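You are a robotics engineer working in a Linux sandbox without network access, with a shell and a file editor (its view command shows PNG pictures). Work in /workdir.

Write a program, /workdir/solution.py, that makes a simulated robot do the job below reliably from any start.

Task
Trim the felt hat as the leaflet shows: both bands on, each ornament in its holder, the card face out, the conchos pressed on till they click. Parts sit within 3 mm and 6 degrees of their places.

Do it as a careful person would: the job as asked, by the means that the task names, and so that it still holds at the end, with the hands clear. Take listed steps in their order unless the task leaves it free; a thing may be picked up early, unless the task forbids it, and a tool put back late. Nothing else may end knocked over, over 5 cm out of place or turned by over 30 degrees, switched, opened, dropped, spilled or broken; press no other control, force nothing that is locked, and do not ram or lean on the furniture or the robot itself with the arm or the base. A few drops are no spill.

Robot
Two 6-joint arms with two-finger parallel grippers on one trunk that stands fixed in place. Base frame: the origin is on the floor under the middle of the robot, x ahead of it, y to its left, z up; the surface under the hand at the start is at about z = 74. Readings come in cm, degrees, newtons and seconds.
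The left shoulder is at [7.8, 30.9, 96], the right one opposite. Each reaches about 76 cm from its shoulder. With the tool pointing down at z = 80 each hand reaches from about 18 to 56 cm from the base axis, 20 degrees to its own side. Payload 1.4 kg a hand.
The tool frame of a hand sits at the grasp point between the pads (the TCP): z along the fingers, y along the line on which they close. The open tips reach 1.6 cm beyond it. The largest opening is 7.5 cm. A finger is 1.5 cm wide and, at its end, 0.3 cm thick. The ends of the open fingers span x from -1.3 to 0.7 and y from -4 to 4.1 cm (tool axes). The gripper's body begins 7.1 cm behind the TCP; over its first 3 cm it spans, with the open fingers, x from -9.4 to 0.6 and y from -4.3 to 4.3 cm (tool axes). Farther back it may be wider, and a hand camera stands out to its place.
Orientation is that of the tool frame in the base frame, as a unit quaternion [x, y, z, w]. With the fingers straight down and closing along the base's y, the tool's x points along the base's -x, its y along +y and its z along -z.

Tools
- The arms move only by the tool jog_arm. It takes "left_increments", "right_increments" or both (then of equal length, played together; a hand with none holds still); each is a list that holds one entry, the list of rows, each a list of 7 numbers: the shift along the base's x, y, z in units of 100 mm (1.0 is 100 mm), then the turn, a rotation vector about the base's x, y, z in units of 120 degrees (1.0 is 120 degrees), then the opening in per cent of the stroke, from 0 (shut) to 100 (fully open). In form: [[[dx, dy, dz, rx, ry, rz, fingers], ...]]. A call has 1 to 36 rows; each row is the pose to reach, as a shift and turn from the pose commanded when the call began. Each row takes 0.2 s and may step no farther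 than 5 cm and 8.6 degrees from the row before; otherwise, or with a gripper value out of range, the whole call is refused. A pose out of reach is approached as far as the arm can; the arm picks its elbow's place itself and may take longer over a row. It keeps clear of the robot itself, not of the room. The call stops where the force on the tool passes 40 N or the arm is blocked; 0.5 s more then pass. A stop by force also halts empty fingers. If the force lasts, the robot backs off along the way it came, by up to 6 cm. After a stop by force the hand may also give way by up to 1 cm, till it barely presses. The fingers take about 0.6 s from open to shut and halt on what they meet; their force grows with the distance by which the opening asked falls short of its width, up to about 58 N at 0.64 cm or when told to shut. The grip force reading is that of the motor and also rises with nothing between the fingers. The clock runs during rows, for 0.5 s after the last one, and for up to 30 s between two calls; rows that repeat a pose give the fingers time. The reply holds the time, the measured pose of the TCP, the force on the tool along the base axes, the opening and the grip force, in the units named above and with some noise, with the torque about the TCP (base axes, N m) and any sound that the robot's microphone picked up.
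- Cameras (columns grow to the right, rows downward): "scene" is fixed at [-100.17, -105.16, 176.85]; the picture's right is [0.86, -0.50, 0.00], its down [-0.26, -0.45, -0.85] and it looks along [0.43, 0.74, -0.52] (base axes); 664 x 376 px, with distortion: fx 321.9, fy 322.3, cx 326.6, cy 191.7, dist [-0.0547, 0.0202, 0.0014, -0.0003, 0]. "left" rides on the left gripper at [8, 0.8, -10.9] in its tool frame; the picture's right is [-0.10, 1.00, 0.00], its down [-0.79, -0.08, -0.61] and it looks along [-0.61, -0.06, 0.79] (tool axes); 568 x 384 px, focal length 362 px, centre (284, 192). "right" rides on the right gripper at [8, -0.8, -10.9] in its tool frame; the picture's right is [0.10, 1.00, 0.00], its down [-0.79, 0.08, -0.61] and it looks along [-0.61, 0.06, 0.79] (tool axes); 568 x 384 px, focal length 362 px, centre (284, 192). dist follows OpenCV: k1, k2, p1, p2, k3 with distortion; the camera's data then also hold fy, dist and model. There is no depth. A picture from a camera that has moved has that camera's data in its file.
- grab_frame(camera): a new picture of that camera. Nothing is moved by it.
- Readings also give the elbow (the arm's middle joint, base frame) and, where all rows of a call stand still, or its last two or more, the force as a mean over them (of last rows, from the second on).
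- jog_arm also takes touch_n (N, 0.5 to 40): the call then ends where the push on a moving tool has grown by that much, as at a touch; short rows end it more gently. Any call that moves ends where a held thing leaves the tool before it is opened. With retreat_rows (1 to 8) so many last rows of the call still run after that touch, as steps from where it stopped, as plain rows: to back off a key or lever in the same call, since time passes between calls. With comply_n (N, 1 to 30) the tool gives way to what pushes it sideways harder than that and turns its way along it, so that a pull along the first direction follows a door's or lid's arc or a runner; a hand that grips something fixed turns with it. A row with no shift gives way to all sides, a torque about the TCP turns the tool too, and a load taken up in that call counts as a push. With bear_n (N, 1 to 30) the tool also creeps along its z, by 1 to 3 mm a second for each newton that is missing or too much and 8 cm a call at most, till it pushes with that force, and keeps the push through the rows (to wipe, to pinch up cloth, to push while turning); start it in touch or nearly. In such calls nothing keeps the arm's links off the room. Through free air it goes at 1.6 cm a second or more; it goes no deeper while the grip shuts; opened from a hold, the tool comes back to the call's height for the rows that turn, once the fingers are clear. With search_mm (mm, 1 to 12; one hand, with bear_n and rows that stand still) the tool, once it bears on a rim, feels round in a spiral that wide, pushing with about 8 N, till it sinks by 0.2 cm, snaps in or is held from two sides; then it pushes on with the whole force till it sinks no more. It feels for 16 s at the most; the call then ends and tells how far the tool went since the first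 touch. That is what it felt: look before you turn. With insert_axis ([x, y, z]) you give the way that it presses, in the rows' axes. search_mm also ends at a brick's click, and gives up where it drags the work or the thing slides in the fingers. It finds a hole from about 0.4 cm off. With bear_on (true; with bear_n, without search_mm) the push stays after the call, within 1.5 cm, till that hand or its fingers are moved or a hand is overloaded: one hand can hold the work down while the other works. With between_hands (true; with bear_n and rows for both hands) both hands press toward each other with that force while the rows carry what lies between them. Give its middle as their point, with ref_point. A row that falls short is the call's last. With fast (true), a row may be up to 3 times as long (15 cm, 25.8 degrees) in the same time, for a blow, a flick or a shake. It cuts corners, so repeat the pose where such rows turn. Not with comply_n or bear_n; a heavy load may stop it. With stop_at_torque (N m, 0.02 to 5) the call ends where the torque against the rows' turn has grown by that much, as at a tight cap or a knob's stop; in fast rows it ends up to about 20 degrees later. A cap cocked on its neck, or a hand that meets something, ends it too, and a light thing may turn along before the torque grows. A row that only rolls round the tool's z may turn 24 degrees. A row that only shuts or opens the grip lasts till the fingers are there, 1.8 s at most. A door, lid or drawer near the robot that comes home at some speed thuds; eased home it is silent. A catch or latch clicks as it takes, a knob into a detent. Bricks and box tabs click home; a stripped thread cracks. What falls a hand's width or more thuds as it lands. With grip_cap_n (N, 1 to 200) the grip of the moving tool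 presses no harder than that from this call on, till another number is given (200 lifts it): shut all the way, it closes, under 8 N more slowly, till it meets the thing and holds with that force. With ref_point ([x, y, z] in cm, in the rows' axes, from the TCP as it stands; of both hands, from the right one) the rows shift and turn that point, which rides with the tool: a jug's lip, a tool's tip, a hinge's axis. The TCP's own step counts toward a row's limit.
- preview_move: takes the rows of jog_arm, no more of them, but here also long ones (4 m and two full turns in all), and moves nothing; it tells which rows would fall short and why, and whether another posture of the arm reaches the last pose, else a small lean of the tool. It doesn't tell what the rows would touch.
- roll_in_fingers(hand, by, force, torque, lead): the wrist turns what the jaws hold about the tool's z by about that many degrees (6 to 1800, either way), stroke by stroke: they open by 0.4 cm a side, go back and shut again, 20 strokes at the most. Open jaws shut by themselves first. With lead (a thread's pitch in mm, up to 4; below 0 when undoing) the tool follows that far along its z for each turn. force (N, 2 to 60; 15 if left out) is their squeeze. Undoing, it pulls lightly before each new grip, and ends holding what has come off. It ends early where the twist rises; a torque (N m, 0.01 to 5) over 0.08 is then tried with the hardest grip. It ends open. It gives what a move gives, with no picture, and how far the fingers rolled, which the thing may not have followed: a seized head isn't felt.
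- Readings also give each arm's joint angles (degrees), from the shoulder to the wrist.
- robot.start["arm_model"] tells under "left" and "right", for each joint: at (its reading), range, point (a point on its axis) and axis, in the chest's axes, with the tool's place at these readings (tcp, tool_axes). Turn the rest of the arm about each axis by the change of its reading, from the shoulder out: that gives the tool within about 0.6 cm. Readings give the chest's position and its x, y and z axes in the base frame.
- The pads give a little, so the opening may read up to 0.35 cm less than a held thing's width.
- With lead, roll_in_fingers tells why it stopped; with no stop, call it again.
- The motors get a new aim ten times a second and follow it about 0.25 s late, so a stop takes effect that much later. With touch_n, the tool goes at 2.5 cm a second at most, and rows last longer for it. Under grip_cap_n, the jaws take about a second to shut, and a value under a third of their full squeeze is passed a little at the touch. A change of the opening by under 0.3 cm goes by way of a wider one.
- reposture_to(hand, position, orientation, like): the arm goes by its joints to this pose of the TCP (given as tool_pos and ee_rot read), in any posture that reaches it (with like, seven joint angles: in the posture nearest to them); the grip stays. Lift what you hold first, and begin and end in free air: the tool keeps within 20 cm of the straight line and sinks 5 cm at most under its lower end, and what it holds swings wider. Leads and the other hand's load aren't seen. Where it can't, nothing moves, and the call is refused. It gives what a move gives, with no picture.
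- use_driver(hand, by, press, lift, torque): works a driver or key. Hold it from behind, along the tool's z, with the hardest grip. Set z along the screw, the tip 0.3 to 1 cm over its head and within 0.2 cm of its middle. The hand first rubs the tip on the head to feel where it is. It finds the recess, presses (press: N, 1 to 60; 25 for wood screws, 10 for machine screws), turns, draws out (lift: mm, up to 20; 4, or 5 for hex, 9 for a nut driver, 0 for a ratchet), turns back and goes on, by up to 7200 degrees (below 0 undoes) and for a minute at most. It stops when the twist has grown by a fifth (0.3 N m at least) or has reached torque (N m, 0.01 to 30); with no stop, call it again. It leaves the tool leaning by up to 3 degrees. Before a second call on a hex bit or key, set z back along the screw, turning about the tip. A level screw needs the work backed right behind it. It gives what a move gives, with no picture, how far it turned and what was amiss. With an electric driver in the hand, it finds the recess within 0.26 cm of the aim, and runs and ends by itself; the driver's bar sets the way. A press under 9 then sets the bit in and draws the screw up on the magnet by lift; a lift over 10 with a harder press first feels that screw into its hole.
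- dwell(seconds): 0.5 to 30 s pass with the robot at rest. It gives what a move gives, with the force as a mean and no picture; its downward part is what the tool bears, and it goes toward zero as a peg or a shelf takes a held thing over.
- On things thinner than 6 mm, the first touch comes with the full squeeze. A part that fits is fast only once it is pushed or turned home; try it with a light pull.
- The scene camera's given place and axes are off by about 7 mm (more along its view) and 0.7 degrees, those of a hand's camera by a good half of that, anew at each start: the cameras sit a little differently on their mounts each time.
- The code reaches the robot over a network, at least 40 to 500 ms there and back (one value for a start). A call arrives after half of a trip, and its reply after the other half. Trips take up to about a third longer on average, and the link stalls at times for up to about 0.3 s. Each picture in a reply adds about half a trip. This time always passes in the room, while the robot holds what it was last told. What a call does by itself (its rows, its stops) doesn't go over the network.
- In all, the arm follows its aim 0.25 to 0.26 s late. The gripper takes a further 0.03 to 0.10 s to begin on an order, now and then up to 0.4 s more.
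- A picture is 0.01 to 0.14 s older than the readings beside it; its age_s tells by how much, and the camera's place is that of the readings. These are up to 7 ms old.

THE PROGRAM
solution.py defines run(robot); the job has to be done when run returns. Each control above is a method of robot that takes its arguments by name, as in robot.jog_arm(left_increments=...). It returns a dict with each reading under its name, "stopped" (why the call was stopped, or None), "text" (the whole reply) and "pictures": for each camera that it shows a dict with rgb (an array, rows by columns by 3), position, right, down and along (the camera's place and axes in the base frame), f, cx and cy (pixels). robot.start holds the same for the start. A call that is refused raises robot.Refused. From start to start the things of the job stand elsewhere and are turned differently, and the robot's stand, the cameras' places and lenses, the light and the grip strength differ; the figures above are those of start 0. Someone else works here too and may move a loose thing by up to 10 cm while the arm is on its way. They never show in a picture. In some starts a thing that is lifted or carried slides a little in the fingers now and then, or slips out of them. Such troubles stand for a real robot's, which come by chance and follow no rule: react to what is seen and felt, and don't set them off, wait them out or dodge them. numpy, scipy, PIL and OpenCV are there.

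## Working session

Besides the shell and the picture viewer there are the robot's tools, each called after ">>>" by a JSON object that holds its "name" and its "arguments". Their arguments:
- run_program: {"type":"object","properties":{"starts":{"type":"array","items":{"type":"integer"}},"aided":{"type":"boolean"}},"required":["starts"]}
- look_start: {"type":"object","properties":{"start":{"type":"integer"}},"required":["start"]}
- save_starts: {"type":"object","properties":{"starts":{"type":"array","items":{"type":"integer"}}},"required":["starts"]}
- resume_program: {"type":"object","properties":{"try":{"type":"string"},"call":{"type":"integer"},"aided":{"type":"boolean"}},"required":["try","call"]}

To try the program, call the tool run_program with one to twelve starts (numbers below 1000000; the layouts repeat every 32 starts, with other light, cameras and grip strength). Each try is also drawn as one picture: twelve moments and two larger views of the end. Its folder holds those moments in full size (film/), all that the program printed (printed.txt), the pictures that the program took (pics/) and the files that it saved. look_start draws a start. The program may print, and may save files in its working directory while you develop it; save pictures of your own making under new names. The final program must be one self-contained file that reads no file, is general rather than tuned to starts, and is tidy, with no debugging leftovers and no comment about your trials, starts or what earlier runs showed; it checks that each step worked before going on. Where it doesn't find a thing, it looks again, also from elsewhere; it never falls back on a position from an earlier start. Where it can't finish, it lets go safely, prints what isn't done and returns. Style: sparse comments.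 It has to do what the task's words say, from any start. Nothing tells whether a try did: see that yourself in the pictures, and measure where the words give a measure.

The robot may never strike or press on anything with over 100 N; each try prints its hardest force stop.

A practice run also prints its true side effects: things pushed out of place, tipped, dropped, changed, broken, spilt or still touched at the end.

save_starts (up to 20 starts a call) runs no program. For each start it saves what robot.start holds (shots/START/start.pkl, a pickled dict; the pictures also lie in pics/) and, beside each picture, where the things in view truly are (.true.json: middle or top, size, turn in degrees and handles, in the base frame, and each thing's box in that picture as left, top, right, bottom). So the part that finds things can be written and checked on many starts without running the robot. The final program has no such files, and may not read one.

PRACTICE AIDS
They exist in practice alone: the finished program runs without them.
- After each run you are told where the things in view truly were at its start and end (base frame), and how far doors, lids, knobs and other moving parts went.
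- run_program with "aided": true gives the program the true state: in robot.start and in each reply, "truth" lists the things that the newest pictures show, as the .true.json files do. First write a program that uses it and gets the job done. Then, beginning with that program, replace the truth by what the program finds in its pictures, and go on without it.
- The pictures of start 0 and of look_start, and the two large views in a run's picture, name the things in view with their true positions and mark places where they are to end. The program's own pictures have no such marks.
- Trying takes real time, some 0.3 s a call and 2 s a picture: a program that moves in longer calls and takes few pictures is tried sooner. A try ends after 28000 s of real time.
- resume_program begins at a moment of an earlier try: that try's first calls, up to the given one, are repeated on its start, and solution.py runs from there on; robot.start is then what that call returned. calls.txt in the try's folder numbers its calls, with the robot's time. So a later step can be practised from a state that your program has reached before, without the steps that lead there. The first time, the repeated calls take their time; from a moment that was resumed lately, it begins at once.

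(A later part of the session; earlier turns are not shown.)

```bash
cd /workdir && cat dev/src/50_job.py
```

```text
# ---------------------------------------------------------------- the job

REST = {'left': aim((25, 44, 101)), 'right': aim((25, -44, 101))}
SURVEY = {'left': ((27, 30, 99, 0, -4), (30, 36, 98, -50, 0), (27, 22, 100, 55, 0), (36, 36, 98, -100, 0),
                   (34, 16, 98, -60, 0), (32, 10, 101, -20, 8)),
          'right': ((27, -36, 99, 0, -4), (32, -26, 98, -70, 0), (30, -52, 98, 40, 0), (36, -32, 98, 90, 0),
                    (27, -16, 101, 10, 0), (36, -22, 101, 25, 10))}
SIDES = {'feather board': 'left', 'leather band': 'left', 'pick board': 'right', 'bead band': 'right', 'hat': 'right'}
SWEEP = [('left', *view) for view in ((28, 36, 98, 15, -5), (40, 24, 100, 0, 5), (36, 36, 98, -90, -5), (34, 22, 98, 95, -5),
                                      (40, 38, 100, 0, 12), (38, 10, 99, -10, 7), (42, 26, 98, -105, 0), (44, 28, 98, 80, 0),
                                      (30, 14, 98, -100, 0))]
SWEEP += [('right', *view) for view in ((30, -16, 98, 100, 0), (40, -18, 99, 30, 9), (28, -40, 98, 0, -5), (34, -26, 98, -80, 0),
                                        (40, -40, 100, 0, 8))]
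ORDER = ('card', *CONCHOS, 'star', 'heart', 'daisy', 'flower', 'red', 'teal', 'pheasant')
FRONT = -90
ANY_YAW = np.arange(-180, 180, 10)
BRIM = oval(16.4, 15, 0.7, 40)[0]
LOOSE = (1.0, 1.0, 0.4, 2.2, 2.2, 5)


def tip_grasp(point, yaw, pitch):
    """The tool pose that has the fingertips' lowest part at this point."""
    return aim(point, yaw, pitch) @ shift(-0.05 - 0.55 * np.clip(pitch / 15, -1, 1), 0, -1.42)


def tilt_of(T):
    return np.degrees(np.arccos(min(T[2, 2], 1)))


class Job:
    def __init__(self, robot):
        self.robot, self.scene = robot, Scene()
        self.arms = {hand: Arm(robot, self.scene, hand) for hand in HANDS}
        self.done, self.troubles, self.vouched = [], {}, set()
        self.misses, self.chance = 0, np.random.default_rng(0)
        self.tip = self.out = self.twist = self.lean = None

    def use(self, hand):
        """An arm to work with; the other one goes out of its way."""
        for other, arm in self.arms.items():
            if other != hand and np.linalg.norm(gap(arm.tool, REST[other])[:3]) > 6:
                arm.travel(REST[other])
        return self.arms[hand]

    def holder(self, name):
        return self.arms.get(self.scene.bearer.get(name))

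    def seat(self, name):
        bearer, pose = SEATS[name]
        return self.scene[bearer] @ pose

    def misfit(self, name):
        return gap(inv(self.seat(name)) @ self.scene[name], np.eye(4))

    def rank(self, arm, options, skip=(), low=0):
        """Of the options (cost, tool poses, opening, result), the cheapest that is within reach and free: (cost, result) or None.

        After a miss the costs are shuffled a little, so that another way gets its turn.
        """
        reachable, ranked = [], []
        for cost, poses, opening, result in options:
            joints = list(itertools.takewhile(lambda q: slack(q) > 2, map(arm.joints_for, poses)))
            if len(joints) == len(poses):
                spare, folds = min(map(slack, joints)), [q[2] for q in joints]
                strain = (max(0, 12 - spare) / 6) ** 2 + max(0, max(folds) - 125) / 10 + max(0, 48 - min(folds)) / 12
                reachable.append((cost + strain + 0.7 * self.misses * self.chance.random(), joints, poses, opening, result))
        for cost, joints, poses, opening, result in sorted(reachable, key=lambda option: option[0]):
            if sum(option[0] < cost for option in ranked) >= 12:
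                break
            room = arm.clearance(joints, opening, None, skip, low).min()
            if room > -0.3:
                ranked.append((cost + 6 * max(0, 0.6 - room), poses, np.max(opening), result))
        for cost, poses, opening, result in sorted(ranked, key=lambda option: option[0])[:12]:
            if all(arm.allows(T, opening) for T in poses):
                return cost, result

    def take(self, arm, name, grasp, out, opening, width):
        """Close in on a thing against the way out, by sight, and shut the fingers on it. Returns how far the grasp is off."""
        scene = self.scene

        def place(distance):
            T = scene[name] @ shift(*distance * unit(out)) @ grasp
            return arm.eased(T) if distance > 1 else T

        def look():
            seen, mark = arm.look(), scene.bearer[name] or name
            trace('take', name, seen)
            if not (seen[name][0] or seen[mark][0] or seen[mark][1] < 12 or mark in self.vouched):
                raise Moved(mark)

        clear = np.linalg.norm(out)
        arm.travel(place(clear + 2 * (slack(arm.joints_for(place(clear + 2))) > 3)), opening)
        look()
        arm.slide(place(clear))
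        arm.settle(place(clear), tolerance=0.2, tries=2)
        look()
        arm.slide(place(0.25))
        if np.linalg.norm(gap(arm.tool, place(0.25))[:3]) > 2.5:
            arm.withdraw(3 * unit(carry(scene[name], out) - scene[name][:3, 3]))
            raise Failed(f'the fingers land on the {name}')
        arm.settle(place(0), tries=2)
        arm.look()
        arm.settle(place(0), tries=3)
        off, arm.origin = gap(inv(arm.tool) @ place(0), np.eye(4)), arm.tool
        arm.set_fingers(0, grip_cap_n=30)
        arm.set_fingers(0, grip_cap_n=200)
        arm.grip = arm.opening
        trace('grip', name, arm.grip, off)
        if abs(arm.grip - width) > 0.1 + 0.15 * width:
            arm.set_fingers(opening)
            arm.slide(place(clear))
            raise Moved(name)
        return off

    def recheck(self, arm):
        """Look at the hat again, allowing for what a touch may have moved."""
        scene = self.scene
        marks = self.hat_parts()
        scene.doubt('hat', (0.02, 0.02, 0, 0, 0, 0.05))
        if 'leather band' in marks:
            scene.doubt('leather band', (0.01, 0.01, 0, 0, 0, 0.15))
        seen = arm.look()
        if not any(seen[mark][0] for mark in marks):
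            scene.doubt('hat', (0.4, 0.4, 0, 0, 0, 1.5))
            seen.update({mark: scene.track(mark, arm.picture) for mark in marks[::-1]})
            found, expected = np.sum([seen[mark] for mark in marks], 0)
            if not found and expected > 12 and 'hat' not in self.vouched:
                raise Moved('hat')
        trace('look', arm.load, seen)

    def refit(self, arm):
        """Fit the held thing to the last picture: as it was, or slid in the fingers if that fits clearly better."""
        scene, name, trials = self.scene, arm.load, []
        pivot = inv(scene.value[name])[:3, 3]
        slid = (0.2, 0.2, 0.2, 1, 1, 0) if name in CONCHOS else (0.25, 0.1, 0.25, 2, 5, 2)
        for spread, worth in (((0.02, 0.01, 0.02, 0.1, 0.2, 0.1), 1.25), (slid, 1)):
            trial = scene.copy()
            trial.doubt(name, spread, pivot)
            trials.append((worth * trial.track(name, arm.picture)[0], trial))
        found, trial = max(trials, key=lambda trial: trial[0])
        trace('refit', name, [count for count, _ in trials], gap(trial.value[name], scene.value[name]))
        if found:
            scene.adopt(trial)

    # ------------------------------------------------------------ finding things

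    def glance(self, arm, x, y, z, yaw, pitch):
        if slack(arm.joints_for(aim((x, y, z), yaw, pitch))) > 0.5:
            arm.travel(aim((x, y, z), yaw, pitch), STROKE)
        arm.look()
        self.scene.track('fingers', arm.picture)
        return arm.picture

    def find(self, name, centre, radius, yaws, pictures=(), spread=LYING):
        """Locate a thing in these pictures or, failing that, in new ones from other sides."""
        pictures, turns = list(pictures), [0, 45, -45, 80, -80]
        while len(pictures) < 2 or not self.scene.locate(name, pictures[-5:], centre, radius, yaws, spread):
            if not turns:
                raise Failed(f'the {name} is not to be found')
            arm = self.use('left' if centre[1] > 3 else 'right')
            arm = next((other for other in self.arms.values() if other.load), arm)
            yaw = arm.bearing(centre) + turns.pop(0)
            if self.use(arm.hand).view(centre, (yaw, yaw - 15, yaw + 15), 32, 36, list(KINDS), 94) is not None:
                pictures.append(arm.picture)
        trace('found', name, self.scene[name][:3, 3], heading(self.scene[name]))

    def find_again(self, name):
        """Search round the place where a thing was. If it still lies there, later pictures need not prove it."""
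        before = self.scene[name]
        x, y, yaws = *before[:2, 3], heading(before) + np.arange(-42, 43, 7)
        if name in ('leather band', 'bead band'):
            self.find(name, np.array([x, y, TABLE + (0.7 if name == 'leather band' else 1.5)]), 14, ANY_YAW, spread=(1, 1, 0.6, 2, 2, 5))
        else:
            self.find(name, np.array([x, y, TABLE]), 14, yaws)
        if name == 'hat' and 'hat' in self.done:
            self.find_hat_front()
        if np.linalg.norm((self.scene[name] - before)[:2, 3]) < 1.2:
            self.vouched.add(name)

    def survey(self):
        scene, pictures = self.scene, {}
        for hand, side, board, band, z in (('left', 1, 'feather board', 'leather band', 0.8), ('right', -1, 'pick board', 'bead band', 2)):
            arm = self.use(hand)
            pictures[hand] = [self.glance(arm, *view) for view in SURVEY[hand][:4]]
            self.find(board, np.array([36, 31 * side - 9, TABLE]), 18, FRONT + np.arange(-36, 37, 6), pictures[hand])
            for name, (rack, x) in RACKS.items():
                if rack == board:
                    scene.put(name, shift(x, 11.78, 0.8), (0.06, 0.06, 0.02, 2.5, 2.5, 4), board)
            self.find(band, carry(scene[board], (0, -4, z)), 16, ANY_YAW, pictures[hand], LOOSE)
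            pictures[hand] += [self.glance(arm, *view) for view in SURVEY[hand][4:]]
        between = (scene['feather board'] + scene['pick board'])[:3, 3] / 2
        self.find('hat', between + (5, 0, 0), 16, ANY_YAW, pictures['left'][4:5] + pictures['right'][3:])
        scene.locate('leaflet', [pictures['left'][5], *pictures['right'][4:]], np.array([68, between[1], TABLE]), 12, FRONT + np.arange(-24, 25, 4))
        trace('leaflet', 'leaflet' in scene and (scene['leaflet'][:3, 3], heading(scene['leaflet'])))

    def find_studs(self):
        """The studs tell how the hat is turned."""
        scene = self.scene
        for side in (0, 180, 90, -90):
            there = scene['hat'] @ turn('z', side)
            studs = carry(there, (13.5, 0, 0.5))
            arm = self.use('left' if studs[1] > 3 else 'right')
            yaws = sorted(arm.bearing(studs) + np.arange(-90, 91, 30), key=lambda yaw: abs(wrap(yaw - heading(there) - 180)))
            scene.doubt('hat', (0.1, 0.1, 0, 0, 0, 4))
            seen = arm.view(studs, yaws, 15, 24, (), 88)
            if seen is None:
                continue
            marks = scene.stud_marks(arm.picture)
            trace('studs', marks.max(), marks.argmax(), seen)
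            if marks.max() > 0.075:
                scene.put('hat', scene['hat'] @ turn('z', marks.argmax()), (0.3, 0.3, 0.02, 0.05, 0.05, 1))
                scene.track('hat', arm.picture)
                return
            if not seen['hat'][0] and 'hat' not in self.vouched:
                raise Moved('hat')
        raise Failed('the studs are not to be found')

    def find_hat_front(self):
        if 'leather band' not in self.done:
            return self.find_studs()
        self.scene.doubt('hat', (0.2, 0.2, 0, 0, 0, 6))
        self.view_hat(0)

    # ------------------------------------------------------------ the hat

    def hat_strokes(self, left):
        """Ways to shift and turn the hat by this much or by a part of it, with two fingertips pressed on the flat of its brim."""
        hat, options = self.scene['hat'], []
        size = abs(left[5]) + 6 * np.linalg.norm(left[:3])
        for part in {min(1, most / size) for most in (100, 65, 45, 30, 15)}:
            for angle, way in itertools.product((-30, -10, 10, 30, 150, 165, 180, 195, 210), (90, -90)):
                x, y = 13.55 * np.cos(np.radians(angle)), 12.2 * np.sin(np.radians(angle))
                pull = np.dot(left[:3], hat[:3, :3] @ unit(np.array([x, y, 0])))
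                for pitch in (0, 20):
                    grasp = tip_grasp((x, y, curl(y)), angle + way, pitch)
                    poses = [moved(hat, left * k) @ grasp for k in np.linspace(0, part, int(size * part / 10) + 3)]
                    cost = pitch / 30 + abs(y) / 3 - size * part / 15 - pull / 4
                    options.append((cost, [*poses[::2], poses[-1], shift(z=4) @ poses[0]], 3.4, (3.4, 4, poses)))
        return options

    def hat_pushes(self, left):
        """Ways to shift the hat by this much or by a part of it, with the front edges of the parted fingers against its crown."""
        hat, options = self.scene['hat'], []
        for part, off, pitch, z in itertools.product((1, 0.6), (0, 20, -20, 45, -45), (0, 6, -8), (5.2, 6.5)):
            way = part * carry(turn('z', off), left[:3]) * np.cos(np.radians(off))
            grasp = aim(hat[:3, 3] + (z + 1.2) * UP, np.degrees(np.arctan2(-way[1], -way[0])), pitch)
            backs = np.arange(12, 6, -0.1)
            tips = carry(grasp, [(0.7, -2.5, 1.2), (0.7, 2.5, 1.2)]) - backs[:, None, None] * unit(way)
            touch = shift(*-backs[np.argmax(hat_solid(carry(inv(hat), tips)).min(1) < 0)] * unit(way)) @ grasp
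            poses = [shift(*k * way - 0.8 * (1 - k) * unit(way)) @ touch for k in np.linspace(0, 1, 6)]
            if self.scene.distance(carry(shift(*way) @ hat, BRIM), self.hat_parts()).min() > 0:
                options.append((abs(off) / 20 - 3 * part - 3, [shift(z=7) @ poses[0], poses[0], poses[-1]], 5, (5, 7, poses)))
        return options

    def hat_parts(self):
        return [name for name in self.scene.bearer if 'hat' in self.scene.chain(name)]

    def turn_hat(self):
        """Turn the hat on the spot till its holder side is toward the robot."""
        self.find_studs()
        self.move_hat(self.scene['hat'][:3, 3], 11, 2.9)

    def draw_hat_in(self):
        """Bring the hat to a near free place if the left hand would have to stretch for the holders."""
        scene, hat = self.scene, self.scene['hat']
        shifts = np.array([(x, y, 0) for x in range(-10, 1) for y in range(9)])
        free = scene.distance(carry(hat, BRIM) + shifts[:, None], self.hat_parts()).min(1) > 0.3
        stretch = np.linalg.norm((self.seat('red')[:3, 3] + shifts - BASE['left'])[:, :2], axis=1)
        best = np.argmin(np.maximum(stretch, 49) + 0.4 * np.linalg.norm(shifts, axis=1) + 99 * (~free & shifts.any(1)))
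        self.move_hat(hat[:3, 3] + shifts[best], 30, 2.5)

    def move_hat(self, spot, askew, astray):
        scene = self.scene
        for _ in range(6):
            left = gap(flat(*spot, FRONT), scene['hat'])
            pressing = abs(left[5]) > askew
            if not pressing and np.linalg.norm(left[:3]) < astray:
                return
            options = self.hat_strokes(left) if pressing else self.hat_pushes(left)
            plans = [(*plan, hand) for hand, arm in self.arms.items() if (plan := self.rank(arm, options, ['hat'], 0.5))]
            if not plans:
                break
            _, (opening, above, poses), hand = min(plans, key=lambda plan: plan[0])
            arm, planned = self.use(hand), scene['hat']
            arm.travel(shift(z=above) @ poses[0], opening)
            self.recheck(arm)
            poses = [shift(*(scene['hat'] - planned)[:3, 3]) @ T for T in poses]
            grasp = inv(scene['hat']) @ poses[0]
            arm.slide(shift(z=1) @ poses[0])
            arm.settle(shift(z=0.8 * pressing) @ poses[0], tolerance=0.2)
            if pressing:
                arm.drag(poses, 7)
            else:
                arm.slide(poses[-1], 0.3, False)
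                arm.withdraw(unit((poses[0] - poses[-1])[:3, 3]))
            expected = arm.tool @ inv(grasp)
            trace('stroke', hand, heading(scene['hat']), heading(expected), expected[:2, 3], pressing, tru('hat'))
            scene.put('hat', flat(*expected[:2, 3], TABLE, heading(expected)), (2, 2, 0.02, 0.05, 0.05, 10))
            arm.withdraw(above * UP)
            self.find('hat', scene['hat'][:3, 3], 8, heading(scene['hat']) + np.arange(-70, 71, 7))
            self.find_hat_front()
        if abs(wrap(heading(scene['hat']) - FRONT)) > askew + 10:
            raise Failed('the hat cannot be turned')

    # ------------------------------------------------------------ the bands

    def band_grasps(self, name):
        """Grasps across the band; the leather's wall leans inward, and the fingers lean with it."""
        ring, lean = (oval(9.85, 8.49, 1.5, 30), 6) if name == 'leather band' else (oval(9.97, 8.6, -0.55, 30), 0)
        return [(abs(pitch - 5) / 30, flat(*P, np.degrees(np.arctan2(T[1], T[0]))) @ turn('x', -lean) @ tip_grasp((0, 0, 0), way, pitch))
                for P, T in zip(*ring) for way in (0, 180) for pitch in (-10, 5, 20, 32)]

    def band_seats(self, name):
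        return [self.seat(name) @ turn('z', spin) for spin in ((0,) if name == 'leather band' else (0, 180))]

    def lift_band(self, name):
        scene, plans = self.scene, []
        grasps, top = self.band_grasps(name), 13.3 - SEATS[name][1][2, 3]
        options = [(cost, [scene[name] @ grasp, shift(z=4) @ scene[name] @ grasp, *(seat @ shift(z=z) @ grasp for z in (top - 5, top))],
                    (2.2, 2.2, 0.5, 0.5), grasp)
                   for cost, grasp in grasps for seat in self.band_seats(name)]
        for hand, arm in self.arms.items():
            if plan := self.rank(arm, options, (), 0.3):
                plans.append((*plan, hand))
        if not plans:
            raise Failed(f'no hand can bring the {name} to the hat')
        _, grasp, hand = min(plans, key=lambda plan: plan[0])
        arm, width = self.use(hand), 0.33 if name == 'leather band' else 0.68
        trace('plan', name, hand, grasp[:3, 3], heading(grasp), tilt_of(grasp @ DOWN), [plan[0] for plan in plans])
        off = self.take(arm, name, grasp, 2.6 * UP, 2.4, width)
        scene.put(name, screw(off * (1, 0, 1, 0, 1, 0)) @ inv(grasp), (0.15, 0.15, 0.15, 2, 2, 2), hand, grasp[:3, 3])
        arm.withdraw(4 * UP)
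        arm.look()
        self.refit(arm)

    def lower_band(self, arm, name):
        """Lower the band over the crown till the inner finger has no more room; from there it slides home."""
        scene, rest = self.scene, SEATS[name][1][2, 3]
        seats = [seat for seat in self.band_seats(name) if slack(arm.joints_for(seat @ shift(z=13.3 - rest) @ inv(scene.value[name]))) > 0.5]
        if not seats:
            raise Failed('the hat is out of reach')
        spin = min((inv(self.seat(name)) @ seat for seat in seats), key=lambda T: -slack(arm.joints_for(self.seat(name) @ T @ shift(z=6) @ inv(scene.value[name]))))

        def goal(z):
            held = scene.value[name]
            outward = unit(inv(held)[:3, 3] * (1, 1, 0)) * (0.25 if z < 9 else 0)
            return self.seat(name) @ spin @ shift(*outward + (0, 0, z - rest)) @ inv(held), held[:3, 3]

        arm.travel(goal(13.3)[0])
        self.recheck(arm)
        self.refit(arm)
        heights = np.arange(8, rest, -0.2)
        room = arm.clearance([arm.joints_for(goal(z)[0]) for z in heights], arm.grip + 0.3)
        lowest = heights[max(np.argmax(np.r_[room, -1] < 0) - 1, 0)]
        for z in (12.2, 9.5, lowest + 1.2):
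            arm.slide(goal(z)[0], pace=0.4)
            arm.settle(*goal(z), 0.15, 2)
            self.recheck(arm)
            self.refit(arm)
        arm.settle(*goal(lowest), 0.15, 2)
        trace('release', name, lowest, self.misfit(name))
        arm.set_fingers(arm.grip + 0.6)
        scene.put(name, SEATS[name][1] @ spin, (0.12, 0.12, 0.4, 1.5, 1.5, 3), 'hat')
        scene.doubt('hat', (0.3, 0.3, 0, 0, 0, 1))
        arm.slide(arm.tool @ shift(z=-2.5), pace=0.4)
        arm.withdraw((11 - lowest) * UP)

    def view_hat(self, angle):
        """Look at the hat's holder side, if possible with the hand that is nearer. Returns the edge points found, by name."""
        point = carry(self.scene['hat'] @ turn('z', angle), (0, -9, 2.5))
        for arm in sorted(self.arms.values(), key=lambda arm: np.linalg.norm(arm.tool[:3, 3] - point)):
            if seen := self.use(arm.hand).view(point, arm.bearing(point) + np.array([0, 20, -20, 40, -40]), 40, 24, list(SEATS)):
                trace('check', seen)
                return Counter({name: found for name, (found, _) in seen.items()})
        return Counter()

    def band_seated(self, name):
        scene, found = self.scene, self.view_hat(-35) + self.view_hat(35)
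        if not found[name] and not found['hat'] and 'hat' not in self.vouched:
            raise Moved('hat')
        pose, rest = scene.value[name], SEATS[name][1][2, 3]
        trace('band', name, self.misfit(name))
        if not found[name] or abs(pose[2, 3] - rest) > 0.3 or tilt_of(pose) > 2:
            return False
        scene.put(name, flat(*pose[:2, 3], rest, heading(pose)), (0.08, 0.08, 0.02, 0.1, 0.1, 0.8), 'hat')
        self.view_hat(0)
        return True

    def fit_band(self, name):
        if self.scene.bearer[name] == 'hat':
            self.scene.doubt(name, (0.15, 0.15, 0.5, 2, 2, 6))
            if self.band_seated(name):
                return
        if not self.holder(name):
            self.lift_band(name)
        self.lower_band(self.holder(name), name)
        if not self.band_seated(name):
            raise Failed(f'the {name} is not seated')
```

>>> {"name": "run_program", "arguments": {"starts": [244,248,235,224,231,237,240,246,250,251,255,252], "aided": true}}

```text
start 244: the program ran to its end; ended at 1833 s after 935 calls; force stops 0; side effects: none; picture: runs/035_start244/film.png
truly, at the start (base frame, cm): western felt hat middle [43.2, -21.2, 79.6], turned -4.0 degrees; leather hat band middle [38.8, 12.6, 76.2], turned -90.0 degrees; turquoise bead hat band middle [38.0, -51.0, 76.0], turned -90.0 degrees; barred pheasant feather middle [54.1, 15.8, 82.6], turned -90.0 degrees; teal feather middle [54.4, 4.2, 82.0], turned -90.0 degrees; dried button flower middle [54.2, 10.0, 80.3], turned -90.0 degrees; heart hat pick middle [54.5, -48.0, 78.5], turned -90.0 degrees; small playing card middle [54.2, -42.3, 77.8], turned -90.0 degrees; silver concho middle [35.7, 26.8, 74.5], turned -116.0 degrees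; silver concho middle [62.4, -1.4, 74.5], turned -73.0 degrees; silver concho middle [50.4, -2.5, 74.5], turned -4.0 degrees; hat pick board middle [42.5, -51.0, 75.5], turned -90.0 degrees; feather board middle [42.5, 13.0, 75.9], turned -90.0 degrees
truly, at the end (base frame, cm): western felt hat middle [41.8, -17.1, 79.6], turned -82.0 degrees; leather hat band middle [41.3, -17.1, 75.9], turned -83.0 degrees; turquoise bead hat band middle [41.8, -17.0, 77.7], turned -83.0 degrees; barred pheasant feather middle [38.0, -7.4, 82.6], turned -102.0 degrees; teal feather middle [34.9, -8.4, 81.9], turned -96.0 degrees; red feather middle [33.8, -11.5, 81.4], turned -92.0 degrees; dried button flower middle [32.1, -14.6, 80.3], turned -87.0 degrees; star hat pick middle [34.7, -23.7, 78.7], turned -76.0 degrees; heart hat pick middle [57.0, -48.3, 76.3], turned -69.0 degrees; daisy hat pick middle [40.5, -27.7, 78.6], turned -65.0 degrees; small playing card middle [32.6, -18.7, 77.8], turned -83.0 degrees; silver concho middle [39.1, -30.4, 75.0], turned -59.0 degrees; silver concho middle [43.6, -30.8, 75.1], turned -176.0 degrees; hat pick board middle [42.6, -51.0, 75.5], turned -90.0 degrees
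183 474 FAILED leather band the leather band is not where it was
597 1196 FAILED heart the heart does not come out of its rack
605 1216 FAILED heart the heart has fallen
648 1280 FAILED daisy the hat is not where it was
845 1648 FAILED teal the teal is not where it was
not done [('heart', 'the heart has fallen')] 1833

start 248: the program ran to its end; ended at 1743 s after 1121 calls; force stops 0; side effects: none; picture: runs/035_start248/film.png
truly, at the start (base frame, cm): western felt hat middle [47.1, -18.0, 79.6], turned -93.0 degrees; leather hat band middle [37.0, 14.6, 76.2], turned -93.0 degrees; turquoise bead hat band middle [36.4, -50.5, 76.0], turned -87.0 degrees; barred pheasant feather middle [52.5, 17.0, 82.6], turned -93.0 degrees; red feather middle [52.8, 22.8, 81.4], turned -93.0 degrees; dried button flower middle [52.2, 11.3, 80.3], turned -93.0 degrees; star hat pick middle [53.2, -58.2, 78.7], turned -87.0 degrees; heart hat pick middle [52.7, -46.6, 78.5], turned -87.0 degrees; daisy hat pick middle [52.9, -52.4, 78.6], turned -87.0 degrees; small playing card middle [52.2, -41.0, 77.8], turned -87.0 degrees; silver concho middle [66.6, 12.4, 74.5], turned 115.0 degrees; hat pick board middle [40.9, -50.3, 75.5], turned -87.0 degrees; feather board middle [40.7, 14.8, 75.9], turned -93.0 degrees
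truly, at the end (base frame, cm): western felt hat middle [44.4, -15.5, 79.6], turned -93.0 degrees; leather hat band middle [43.8, -15.4, 75.9], turned -91.0 degrees; turquoise bead hat band middle [44.3, -15.5, 77.7], turned -94.0 degrees; barred pheasant feather middle [41.5, -4.3, 82.6], turned -109.0 degrees; teal feather middle [38.7, -6.0, 81.9], turned -104.0 degrees; red feather middle [36.5, -8.4, 81.4], turned -100.0 degrees; dried button flower middle [35.6, -11.9, 80.3], turned -96.0 degrees; star hat pick middle [36.3, -21.5, 78.7], turned -85.0 degrees; heart hat pick middle [38.8, -24.3, 78.5], turned -78.0 degrees; daisy hat pick middle [41.7, -26.1, 78.6], turned -73.0 degrees; small playing card middle [34.8, -15.7, 77.8], turned -92.0 degrees; silver concho middle [43.8, -29.2, 75.1], turned -6.0 degrees; silver concho middle [39.4, -28.1, 75.1], turned -97.0 degrees; hat pick board middle [41.0, -50.4, 75.5], turned -87.0 degrees; feather board middle [36.3, 13.7, 75.9], turned -84.0 degrees
673 923 FAILED concho 3 the concho 3 is not where it was
919 1357 FAILED flower the feather board is not where it was
1031 1575 FAILED teal the teal does not come out of its rack
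1037 1590 FAILED teal a place is out of reach
not done [] 1743

start 235: the program ran to its end; ended at 666 s after 341 calls; force stops 0; side effects: none; picture: runs/035_start235/film.png
truly, at the start (base frame, cm): western felt hat middle [34.9, -4.8, 79.6], turned 5.0 degrees; leather hat band middle [28.8, 27.6, 76.2], turned -90.0 degrees; turquoise bead hat band middle [25.0, -35.1, 76.0], turned -91.0 degrees; barred pheasant feather middle [44.1, 30.8, 82.6], turned -90.0 degrees; teal feather middle [44.4, 19.2, 82.0], turned -90.0 degrees; red feather middle [44.2, 36.6, 81.4], turned -90.0 degrees; dried button flower middle [44.2, 25.0, 80.3], turned -90.0 degrees; heart hat pick middle [41.4, -32.2, 78.5], turned -90.0 degrees; small playing card middle [41.2, -26.6, 77.8], turned -91.0 degrees; silver concho middle [42.7, 44.4, 74.5], turned -31.0 degrees; silver concho middle [49.2, 40.5, 74.5], turned -160.0 degrees; feather board middle [32.5, 28.0, 75.9], turned -90.0 degrees; hat pick board middle [29.5, -35.2, 75.5], turned -91.0 degrees; hat trimming leaflet middle [67.2, -2.7, 87.3], turned -98.0 degrees
truly, at the end (base frame, cm): western felt hat middle [32.0, -6.1, 79.6], turned -84.0 degrees; leather hat band middle [28.9, -8.6, 81.8], turned -64.0 degrees; turquoise bead hat band middle [24.9, -35.3, 76.0], turned -90.0 degrees; barred pheasant feather middle [44.1, 30.8, 82.6], turned -90.0 degrees; teal feather middle [44.4, 19.2, 82.0], turned -90.0 degrees; red feather middle [44.2, 36.6, 81.4], turned -90.0 degrees; star hat pick middle [41.3, -43.9, 78.7], turned -90.0 degrees; daisy hat pick middle [41.4, -38.1, 78.6], turned -90.0 degrees; small playing card middle [41.1, -26.7, 77.8], turned -90.0 degrees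; hat pick board middle [29.4, -35.3, 75.5], turned -90.0 degrees; feather board middle [32.5, 28.0, 75.9], turned -90.0 degrees
194 416 FAILED hat the hat cannot be turned
310 616 FAILED leather band the leather band is not seated
317 625 FAILED leather band no hand can bring the leather band to the hat
324 636 FAILED leather band no hand can bring the leather band to the hat
331 646 FAILED leather band no hand can bring the leather band to the hat
338 656 FAILED leather band no hand can bring the leather band to the hat
not done [('leather band', 'no hand can bring the leather band to the hat'), ('bead band', 'None'), ('card', 'None'), ('concho 1', 'None'), ('concho 2', 'None'), ('concho 3', 'None'), ('star', 'None'), ('heart', 'None'), ('daisy', 'None'), ('flower', 'None'), ('red', 'None'), ('teal', 'None'), ('pheasant', 'None')] 666

start 224: the program ran to its end; ended at 2299 s after 1237 calls; force stops 0; side effects: none; picture: runs/035_start224/film.png
truly, at the start (base frame, cm): western felt hat middle [38.7, -17.4, 79.6], turned 90.0 degrees; leather hat band middle [33.8, 12.6, 76.2], turned -90.0 degrees; turquoise bead hat band middle [33.7, -48.8, 76.0], turned -88.0 degrees; barred pheasant feather middle [49.1, 15.8, 82.6], turned -90.0 degrees; teal feather middle [49.4, 4.2, 82.0], turned -90.0 degrees; red feather middle [49.2, 21.6, 81.4], turned -90.0 degrees; dried button flower middle [49.2, 10.0, 80.3], turned -90.0 degrees; star hat pick middle [50.5, -56.6, 78.7], turned -87.0 degrees; heart hat pick middle [50.0, -45.0, 78.5], turned -88.0 degrees; daisy hat pick middle [50.3, -50.8, 78.6], turned -87.0 degrees; small playing card middle [49.5, -39.4, 77.8], turned -88.0 degrees; silver concho middle [26.5, 27.3, 74.5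], turned -142.0 degrees; hat pick board middle [38.2, -48.6, 75.5], turned -88.0 degrees; feather board middle [37.5, 13.0, 75.9], turned -90.0 degrees
truly, at the end (base frame, cm): western felt hat middle [30.9, -21.3, 79.6], turned -82.0 degrees; leather hat band middle [30.5, -21.5, 75.9], turned -80.0 degrees; turquoise bead hat band middle [31.1, -21.3, 77.7], turned -83.0 degrees; red feather middle [49.1, 21.6, 81.4], turned -90.0 degrees; star hat pick middle [24.5, -28.7, 78.7], turned -73.0 degrees; heart hat pick middle [27.4, -31.3, 78.5], turned -67.0 degrees; daisy hat pick middle [30.5, -32.1, 78.6], turned -61.0 degrees; small playing card middle [21.7, -23.6, 77.0], turned -78.0 degrees; silver concho middle [37.0, -33.5, 75.1], turned -148.0 degrees; silver concho middle [28.2, -34.7, 75.1], turned 175.0 degrees; silver concho middle [32.7, -35.0, 75.1], turned -111.0 degrees; hat pick board middle [38.1, -50.0, 75.5], turned -85.0 degrees; feather board middle [37.5, 13.0, 75.9], turned -90.0 degrees
222 556 FAILED hat the hat cannot be turned
317 753 FAILED bead band the bead band is not where it was
410 938 FAILED card the card is not seated
425 964 FAILED card there is no free way
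439 991 FAILED card there is no free way
453 1015 FAILED card there is no free way
506 1111 FAILED card the card sticks in its pocket
1117 2057 FAILED flower the flower is not seated
1125 2077 FAILED flower the flower has fallen
1128 2084 FAILED red the left hand cannot bring the red to its holder
1174 2171 FAILED teal the teal is not seated
1182 2190 FAILED teal the teal has fallen
1227 2270 FAILED pheasant the pheasant is not seated
1234 2288 FAILED pheasant the pheasant has fallen
not done [('card', 'the card sticks in its pocket'), ('flower', 'the flower has fallen'), ('red', 'the left hand cannot bring the red to its holder'), ('teal', 'the teal has fallen'), ('pheasant', 'the pheasant has fallen')] 2298

start 231: the program ran to its end; ended at 1481 s after 774 calls; force stops 0; side effects: none; picture: runs/035_start231/film.png
truly, at the start (base frame, cm): western felt hat middle [38.0, -7.4, 79.6], turned -90.0 degrees; leather hat band middle [28.8, 22.6, 76.2], turned -90.0 degrees; turquoise bead hat band middle [28.7, -40.0, 76.0], turned -94.0 degrees; barred pheasant feather middle [44.1, 25.8, 82.6], turned -90.0 degrees; teal feather middle [44.4, 14.2, 82.0], turned -90.0 degrees; dried button flower middle [44.2, 20.0, 80.3], turned -90.0 degrees; heart hat pick middle [45.3, -38.1, 78.5], turned -94.0 degrees; small playing card middle [45.4, -32.4, 77.8], turned -94.0 degrees; silver concho middle [35.9, 44.2, 74.5], turned 46.0 degrees; silver concho middle [25.9, 39.5, 74.5], turned 126.0 degrees; feather board middle [32.5, 23.0, 75.9], turned -90.0 degrees; hat pick board middle [33.2, -40.3, 75.5], turned -94.0 degrees; hat trimming leaflet middle [66.6, -11.2, 87.3], turned -86.0 degrees
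truly, at the end (base frame, cm): western felt hat middle [38.1, -7.2, 79.6], turned -90.0 degrees; leather hat band middle [37.5, -7.2, 75.9], turned -88.0 degrees; turquoise bead hat band middle [38.1, -7.3, 77.7], turned -93.0 degrees; barred pheasant feather middle [35.2, 3.1, 82.6], turned -106.0 degrees; teal feather middle [32.1, 1.9, 81.9], turned -102.0 degrees; red feather middle [30.4, -0.8, 81.4], turned -97.0 degrees; dried button flower middle [28.8, -4.1, 80.3], turned -93.0 degrees; star hat pick middle [30.4, -13.4, 78.7], turned -80.0 degrees; heart hat pick middle [32.9, -16.1, 78.5], turned -75.0 degrees; daisy hat pick middle [36.0, -17.6, 78.6], turned -70.0 degrees; small playing card middle [28.4, -7.9, 77.8], turned -88.0 degrees; silver concho middle [38.1, -21.0, 75.1], turned 6.0 degrees; silver concho middle [42.6, -20.1, 75.1], turned -160.0 degrees; silver concho middle [33.7, -20.1, 75.1], turned 6.0 degrees; hat pick board middle [33.2, -40.3, 75.5], turned -94.0 degrees; feather board middle [32.5, 23.0, 75.9], turned -90.0 degrees
not done [] 1480

start 237: the program ran to its end; ended at 1133 s after 672 calls; force stops 0; side effects: none; picture: runs/035_start237/film.png
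truly, at the start (base frame, cm): western felt hat middle [47.5, -4.0, 79.6], turned -90.0 degrees; leather hat band middle [36.5, 30.3, 76.2], turned -90.0 degrees; turquoise bead hat band middle [37.2, -35.0, 76.0], turned -88.0 degrees; barred pheasant feather middle [51.8, 33.4, 82.6], turned -90.0 degrees; teal feather middle [52.1, 21.8, 82.0], turned -90.0 degrees; red feather middle [51.9, 39.2, 81.4], turned -90.0 degrees; star hat pick middle [54.0, -43.0, 78.7], turned -88.0 degrees; heart hat pick middle [53.6, -31.4, 78.5], turned -88.0 degrees; daisy hat pick middle [53.7, -37.2, 78.6], turned -88.0 degrees; small playing card middle [53.1, -25.8, 77.8], turned -88.0 degrees; silver concho middle [59.1, 34.1, 74.5], turned 139.0 degrees; silver concho middle [29.1, -13.8, 74.5], turned 18.0 degrees; silver concho middle [37.0, 25.4, 75.3], turned -90.0 degrees; hat pick board middle [41.7, -34.9, 75.5], turned -88.0 degrees; feather board middle [40.2, 30.7, 75.9], turned -90.0 degrees
truly, at the end (base frame, cm): western felt hat middle [47.4, -4.1, 79.6], turned -90.0 degrees; leather hat band middle [46.9, -4.2, 75.9], turned -89.0 degrees; turquoise bead hat band middle [47.4, -4.1, 77.7], turned -88.0 degrees; barred pheasant feather middle [44.5, 5.8, 82.6], turned -108.0 degrees; teal feather middle [41.9, 4.5, 82.0], turned -102.0 degrees; red feather middle [40.0, 1.9, 81.4], turned -97.0 degrees; dried button flower middle [38.6, -0.9, 80.3], turned -94.0 degrees; star hat pick middle [39.7, -10.4, 78.7], turned -82.0 degrees; heart hat pick middle [42.0, -13.1, 78.5], turned -77.0 degrees; daisy hat pick middle [45.3, -14.7, 78.6], turned -71.0 degrees; small playing card middle [38.0, -4.9, 77.8], turned -90.0 degrees; silver concho middle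 [47.5, -17.9, 75.1], turned -12.0 degrees; silver concho middle [43.0, -17.0, 75.1], turned -139.0 degrees; hat pick board middle [41.8, -34.9, 75.5], turned -88.0 degrees; feather board middle [40.2, 30.7, 75.9], turned -90.0 degrees
not done [] 1133

start 240: the program ran to its end; ended at 1242 s after 865 calls; force stops 0; side effects: none; picture: runs/035_start240/film.png
truly, at the start (base frame, cm): western felt hat middle [37.4, -4.5, 79.6], turned -90.0 degrees; leather hat band middle [27.6, 27.0, 76.2], turned -89.0 degrees; turquoise bead hat band middle [27.4, -36.0, 76.0], turned -93.0 degrees; barred pheasant feather middle [42.9, 30.5, 82.6], turned -89.0 degrees; teal feather middle [43.4, 18.9, 82.0], turned -89.0 degrees; red feather middle [42.8, 36.3, 81.4], turned -89.0 degrees; dried button flower middle [43.1, 24.7, 80.3], turned -89.0 degrees; star hat pick middle [43.4, -45.2, 78.7], turned -92.0 degrees; heart hat pick middle [44.0, -33.7, 78.5], turned -93.0 degrees; daisy hat pick middle [43.7, -39.5, 78.6], turned -92.0 degrees; silver concho middle [51.7, 33.6, 74.5], turned 13.0 degrees; silver concho middle [46.5, 40.2, 75.1], turned -12.0 degrees; silver concho middle [34.3, 45.3, 74.5], turned -104.0 degrees; hat pick board middle [31.9, -36.2, 75.5], turned -93.0 degrees; feather board middle [31.3, 27.5, 75.9], turned -89.0 degrees
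truly, at the end (base frame, cm): western felt hat middle [38.0, -4.1, 79.6], turned -90.0 degrees; leather hat band middle [37.5, -4.2, 75.9], turned -92.0 degrees; turquoise bead hat band middle [38.1, -4.1, 77.7], turned -87.0 degrees; barred pheasant feather middle [35.7, 6.3, 82.6], turned -109.0 degrees; teal feather middle [32.5, 5.3, 81.9], turned -104.0 degrees; red feather middle [30.6, 2.3, 81.4], turned -100.0 degrees; dried button flower middle [28.9, -0.7, 80.3], turned -96.0 degrees; star hat pick middle [29.9, -9.9, 78.7], turned -85.0 degrees; heart hat pick middle [32.4, -12.9, 78.5], turned -79.0 degrees; daisy hat pick middle [35.6, -14.6, 78.6], turned -73.0 degrees; small playing card middle [28.6, -4.6, 77.8], turned -92.0 degrees; silver concho middle [42.4, -17.0, 75.1], turned -67.0 degrees; silver concho middle [38.0, -17.9, 75.1], turned -118.0 degrees; silver concho middle [33.6, -17.0, 75.1], turned 175.0 degrees; hat pick board middle [31.9, -36.2, 75.5], turned -93.0 degrees; feather board middle [31.4, 27.5, 75.9], turned -89.0 degrees
342 502 FAILED concho 2 the concho 2 is not where it was
not done [] 1241

start 246: the program ran to its end; ended at 1773 s after 1125 calls; force stops 1, the hardest at 40 N; side effects: none; picture: runs/035_start246/film.png
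truly, at the start (base frame, cm): western felt hat middle [47.5, -14.0, 79.6], turned -90.0 degrees; leather hat band middle [38.0, 17.5, 76.2], turned -86.0 degrees; turquoise bead hat band middle [38.6, -45.6, 76.0], turned -88.0 degrees; barred pheasant feather middle [53.2, 21.7, 82.6], turned -86.0 degrees; teal feather middle [54.2, 10.1, 82.0], turned -86.0 degrees; red feather middle [52.8, 27.5, 81.4], turned -86.0 degrees; star hat pick middle [55.3, -53.6, 78.7], turned -88.0 degrees; heart hat pick middle [55.0, -42.0, 78.5], turned -88.0 degrees; daisy hat pick middle [55.1, -47.8, 78.6], turned -88.0 degrees; small playing card middle [54.5, -36.4, 77.8], turned -88.0 degrees; hat pick board middle [43.1, -45.4, 75.5], turned -88.0 degrees; feather board middle [41.7, 18.1, 75.9], turned -86.0 degrees
truly, at the end (base frame, cm): western felt hat middle [48.1, -14.0, 79.6], turned -89.0 degrees; leather hat band middle [47.5, -14.1, 75.9], turned -89.0 degrees; turquoise bead hat band middle [48.1, -14.1, 77.7], turned -89.0 degrees; barred pheasant feather middle [44.9, -3.2, 82.6], turned -108.0 degrees; teal feather middle [42.4, -4.8, 81.9], turned -102.0 degrees; red feather middle [39.9, -7.5, 81.4], turned -97.0 degrees; dried button flower middle [39.2, -10.8, 80.3], turned -92.0 degrees; star hat pick middle [40.4, -20.5, 78.7], turned -82.0 degrees; heart hat pick middle [42.9, -23.1, 78.5], turned -75.0 degrees; daisy hat pick middle [45.9, -24.5, 78.6], turned -69.0 degrees; small playing card middle [38.6, -14.7, 77.8], turned -89.0 degrees; silver concho middle [52.6, -26.8, 75.1], turned -83.0 degrees; silver concho middle [48.2, -27.8, 75.1], turned -94.0 degrees; silver concho middle [43.7, -26.9, 75.1], turned -151.0 degrees; hat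 pick board middle [43.1, -45.4, 75.5], turned -88.0 degrees; feather board middle [42.7, 18.4, 75.9], turned -87.0 degrees
263 585 FAILED concho 2 the concho 2 is not where it was
724 1033 FAILED concho 3 the concho 3 is not where it was
not done [] 1773

start 250: the program ran to its end; ended at 1872 s after 1111 calls; force stops 0; side effects: none; picture: runs/035_start250/film.png
truly, at the start (base frame, cm): western felt hat middle [47.5, -14.0, 79.6], turned -90.0 degrees; leather hat band middle [37.1, 16.7, 76.2], turned -90.0 degrees; turquoise bead hat band middle [37.0, -46.4, 76.0], turned -85.0 degrees; barred pheasant feather middle [52.5, 19.8, 82.6], turned -90.0 degrees; teal feather middle [52.7, 8.2, 82.0], turned -90.0 degrees; red feather middle [52.5, 25.6, 81.4], turned -90.0 degrees; star hat pick middle [54.2, -53.4, 78.7], turned -85.0 degrees; heart hat pick middle [53.2, -41.9, 78.5], turned -85.0 degrees; daisy hat pick middle [53.7, -47.6, 78.6], turned -85.0 degrees; small playing card middle [52.4, -36.2, 77.8], turned -85.0 degrees; silver concho middle [45.8, 34.7, 74.5], turned -10.0 degrees; silver concho middle [50.9, 34.7, 74.5], turned -110.0 degrees; silver concho middle [56.2, 5.8, 75.1], turned 78.0 degrees; hat pick board middle [41.5, -46.0, 75.5], turned -85.0 degrees; feather board middle [40.8, 17.1, 75.9], turned -90.0 degrees
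truly, at the end (base frame, cm): western felt hat middle [47.6, -14.7, 79.6], turned -89.0 degrees; leather hat band middle [47.2, -14.8, 75.9], turned -87.0 degrees; turquoise bead hat band middle [47.8, -14.7, 77.7], turned -88.0 degrees; barred pheasant feather middle [44.3, -3.8, 82.6], turned -105.0 degrees; teal feather middle [54.1, 9.6, 82.9], turned -87.0 degrees; dried button flower middle [38.9, -11.6, 80.3], turned -92.0 degrees; star hat pick middle [40.4, -21.3, 78.7], turned -82.0 degrees; heart hat pick middle [42.9, -23.8, 78.5], turned -76.0 degrees; small playing card middle [38.1, -15.7, 77.8], turned -87.0 degrees; hat pick board middle [41.5, -46.0, 75.5], turned -85.0 degrees; feather board middle [39.5, 9.1, 76.8], turned -54.0 degrees
194 371 FAILED card the card does not go into its pocket
627 798 FAILED concho 3 a concho is not where it was
633 822 FAILED concho 3 a concho is not where it was
640 846 FAILED concho 3 a concho is not where it was
646 867 FAILED concho 3 a concho is not where it was
653 891 FAILED concho 3 a concho is not where it was
786 1101 FAILED flower the feather board is not where it was
891 1295 FAILED teal a place is out of reach
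892 1300 FAILED teal a place is out of reach
892 1300 FAILED teal a place is out of reach
892 1300 FAILED teal a place is out of reach
892 1300 FAILED teal a place is out of reach
900 1317 FAILED pheasant the feather board is not where it was
989 1512 FAILED concho 3 a concho is not to be found
1019 1600 FAILED concho 3 a concho is not to be found
1049 1687 FAILED concho 3 a concho is not to be found
1079 1775 FAILED concho 3 a concho is not to be found
1109 1866 FAILED concho 3 a concho is not to be found
not done [('concho 3', 'a concho is not to be found'), ('teal', 'a place is out of reach')] 1872

start 251: the program ran to its end; ended at 1418 s after 872 calls; force stops 0; side effects: none; picture: runs/035_start251/film.png
truly, at the start (base frame, cm): western felt hat middle [42.5, -19.0, 79.6], turned -90.0 degrees; leather hat band middle [33.1, 14.3, 76.2], turned -82.0 degrees; turquoise bead hat band middle [32.6, -51.3, 76.0], turned -83.0 degrees; barred pheasant feather middle [47.9, 19.5, 82.6], turned -82.0 degrees; teal feather middle [49.7, 8.0, 82.0], turned -82.0 degrees; red feather middle [47.1, 25.2, 81.4], turned -82.0 degrees; dried button flower middle [48.7, 13.8, 80.3], turned -82.0 degrees; heart hat pick middle [48.6, -46.4, 78.5], turned -83.0 degrees; small playing card middle [47.7, -40.8, 77.8], turned -83.0 degrees; silver concho middle [63.3, 15.3, 74.5], turned 103.0 degrees; silver concho middle [52.8, 6.1, 75.3], turned -83.0 degrees; feather board middle [36.7, 15.2, 75.9], turned -82.0 degrees; hat pick board middle [37.1, -50.8, 75.5], turned -83.0 degrees; hat trimming leaflet middle [73.0, -18.9, 87.3], turned -78.0 degrees
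truly, at the end (base frame, cm): western felt hat middle [41.8, -17.8, 79.6], turned -88.0 degrees; leather hat band middle [41.2, -17.7, 75.9], turned -88.0 degrees; turquoise bead hat band middle [41.8, -17.6, 77.7], turned -90.0 degrees; barred pheasant feather middle [38.5, -7.8, 82.6], turned -106.0 degrees; teal feather middle [35.9, -8.5, 81.9], turned -101.0 degrees; red feather middle [33.4, -11.2, 81.4], turned -97.0 degrees; dried button flower middle [32.8, -14.7, 80.3], turned -92.0 degrees; star hat pick middle [34.1, -23.8, 78.7], turned -80.0 degrees; heart hat pick middle [36.8, -26.7, 78.5], turned -74.0 degrees; daisy hat pick middle [39.8, -28.5, 78.6], turned -68.0 degrees; small playing card middle [32.3, -18.6, 77.8], turned -88.0 degrees; silver concho middle [37.7, -30.7, 75.1], turned -87.0 degrees; silver concho middle [42.1, -31.5, 75.1], turned 169.0 degrees; silver concho middle [46.5, -30.5, 75.2], turned -60.0 degrees; hat pick board middle [37.1, -50.8, 75.5], turned -83.0 degrees; feather board middle [36.7, 15.2, 75.9], turned -82.0 degrees
263 494 FAILED concho 2 a concho is out of reach
548 959 FAILED teal the teal does not come out of its rack
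569 1003 FAILED teal the teal does not come out of its rack
590 1042 FAILED teal the teal does not come out of its rack
704 1213 FAILED concho 2 the concho 2 is not where it was
725 1235 FAILED concho 2 the concho 2 is not where it was
750 1260 FAILED concho 2 the concho 2 is not where it was
774 1284 FAILED concho 2 the concho 2 is not where it was
not done [] 1418

start 255: the program ran to its end; ended at 1345 s after 835 calls; force stops 0; side effects: none; picture: runs/035_start255/film.png
truly, at the start (base frame, cm): western felt hat middle [35.6, -8.9, 79.6], turned -89.0 degrees; leather hat band middle [27.3, 26.0, 76.2], turned -97.0 degrees; turquoise bead hat band middle [28.4, -40.1, 76.0], turned -89.0 degrees; barred pheasant feather middle [42.9, 27.3, 82.6], turned -97.0 degrees; teal feather middle [41.8, 15.8, 82.0], turned -97.0 degrees; dried button flower middle [42.2, 21.6, 80.3], turned -97.0 degrees; heart hat pick middle [44.8, -36.8, 78.5], turned -89.0 degrees; small playing card middle [44.4, -31.1, 77.8], turned -89.0 degrees; silver concho middle [41.3, 37.7, 75.1], turned -171.0 degrees; silver concho middle [39.5, 11.5, 75.0], turned 8.0 degrees; silver concho middle [37.9, 16.8, 75.3], turned 85.0 degrees; feather board middle [31.0, 26.0, 75.9], turned -97.0 degrees; hat pick board middle [32.9, -40.0, 75.5], turned -89.0 degrees; hat trimming leaflet middle [68.0, -6.1, 87.3], turned -81.0 degrees
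truly, at the end (base frame, cm): western felt hat middle [35.8, -8.8, 79.6], turned -88.0 degrees; leather hat band middle [35.3, -9.0, 75.9], turned -89.0 degrees; turquoise bead hat band middle [35.9, -8.9, 77.7], turned -85.0 degrees; barred pheasant feather middle [33.1, 1.4, 82.6], turned -107.0 degrees; teal feather middle [29.7, 0.2, 81.9], turned -102.0 degrees; red feather middle [28.4, -2.4, 81.4], turned -97.0 degrees; dried button flower middle [26.6, -5.8, 80.3], turned -93.0 degrees; star hat pick middle [28.0, -15.0, 78.7], turned -82.0 degrees; heart hat pick middle [30.6, -17.8, 78.5], turned -77.0 degrees; daisy hat pick middle [33.8, -19.5, 78.6], turned -71.0 degrees; small playing card middle [26.1, -9.7, 77.8], turned -89.0 degrees; silver concho middle [40.7, -21.6, 75.1], turned 34.0 degrees; silver concho middle [36.2, -22.6, 75.1], turned 20.0 degrees; silver concho middle [31.8, -21.8, 75.1], turned 178.0 degrees; hat pick board middle [32.9, -40.0, 75.5], turned -89.0 degrees; feather board middle [31.0, 25.9, 75.9], turned -97.0 degrees
45 184 FAILED leather band there is no free way
not done [] 1344

start 252: the program ran to its end; ended at 1364 s after 796 calls; force stops 0; side effects: none; picture: runs/035_start252/film.png
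truly, at the start (base frame, cm): western felt hat middle [37.5, -14.0, 79.6], turned -90.0 degrees; leather hat band middle [27.1, 16.7, 76.2], turned -90.0 degrees; turquoise bead hat band middle [28.5, -46.1, 76.0], turned -85.0 degrees; barred pheasant feather middle [42.5, 19.8, 82.6], turned -90.0 degrees; teal feather middle [42.7, 8.2, 82.0], turned -90.0 degrees; red feather middle [42.6, 25.6, 81.4], turned -90.0 degrees; dried button flower middle [42.5, 14.0, 80.3], turned -90.0 degrees; star hat pick middle [45.7, -53.1, 78.7], turned -85.0 degrees; heart hat pick middle [44.7, -41.6, 78.5], turned -85.0 degrees; daisy hat pick middle [45.1, -47.4, 78.6], turned -85.0 degrees; small playing card middle [43.9, -36.0, 77.8], turned -85.0 degrees; silver concho middle [41.4, 37.1, 74.5], turned 90.0 degrees; silver concho middle [64.6, 12.5, 74.5], turned -143.0 degrees; feather board middle [30.8, 17.1, 75.9], turned -90.0 degrees; hat trimming leaflet middle [65.9, -13.5, 87.3], turned -89.0 degrees; hat pick board middle [33.0, -45.7, 75.5], turned -85.0 degrees
truly, at the end (base frame, cm): western felt hat middle [37.7, -14.1, 79.6], turned -90.0 degrees; leather hat band middle [37.1, -14.1, 75.9], turned -89.0 degrees; turquoise bead hat band middle [37.7, -14.2, 77.7], turned -92.0 degrees; barred pheasant feather middle [34.7, -4.1, 82.6], turned -108.0 degrees; teal feather middle [31.8, -4.8, 81.9], turned -102.0 degrees; red feather middle [30.0, -7.8, 81.4], turned -97.0 degrees; dried button flower middle [28.3, -10.8, 80.3], turned -94.0 degrees; star hat pick middle [29.9, -20.2, 78.7], turned -81.0 degrees; heart hat pick middle [32.4, -23.2, 78.5], turned -76.0 degrees; daisy hat pick middle [35.5, -24.5, 78.6], turned -71.0 degrees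; small playing card middle [28.1, -14.7, 77.8], turned -89.0 degrees; silver concho middle [42.1, -27.0, 75.1], turned 4.0 degrees; silver concho middle [33.2, -27.0, 75.1], turned 121.0 degrees; silver concho middle [37.6, -27.9, 75.1], turned 87.0 degrees; hat pick board middle [33.1, -45.8, 75.5], turned -85.0 degrees; feather board middle [30.8, 17.1, 75.9], turned -90.0 degrees
747 1270 FAILED pheasant the pheasant is not where it was
not done [] 1363
```

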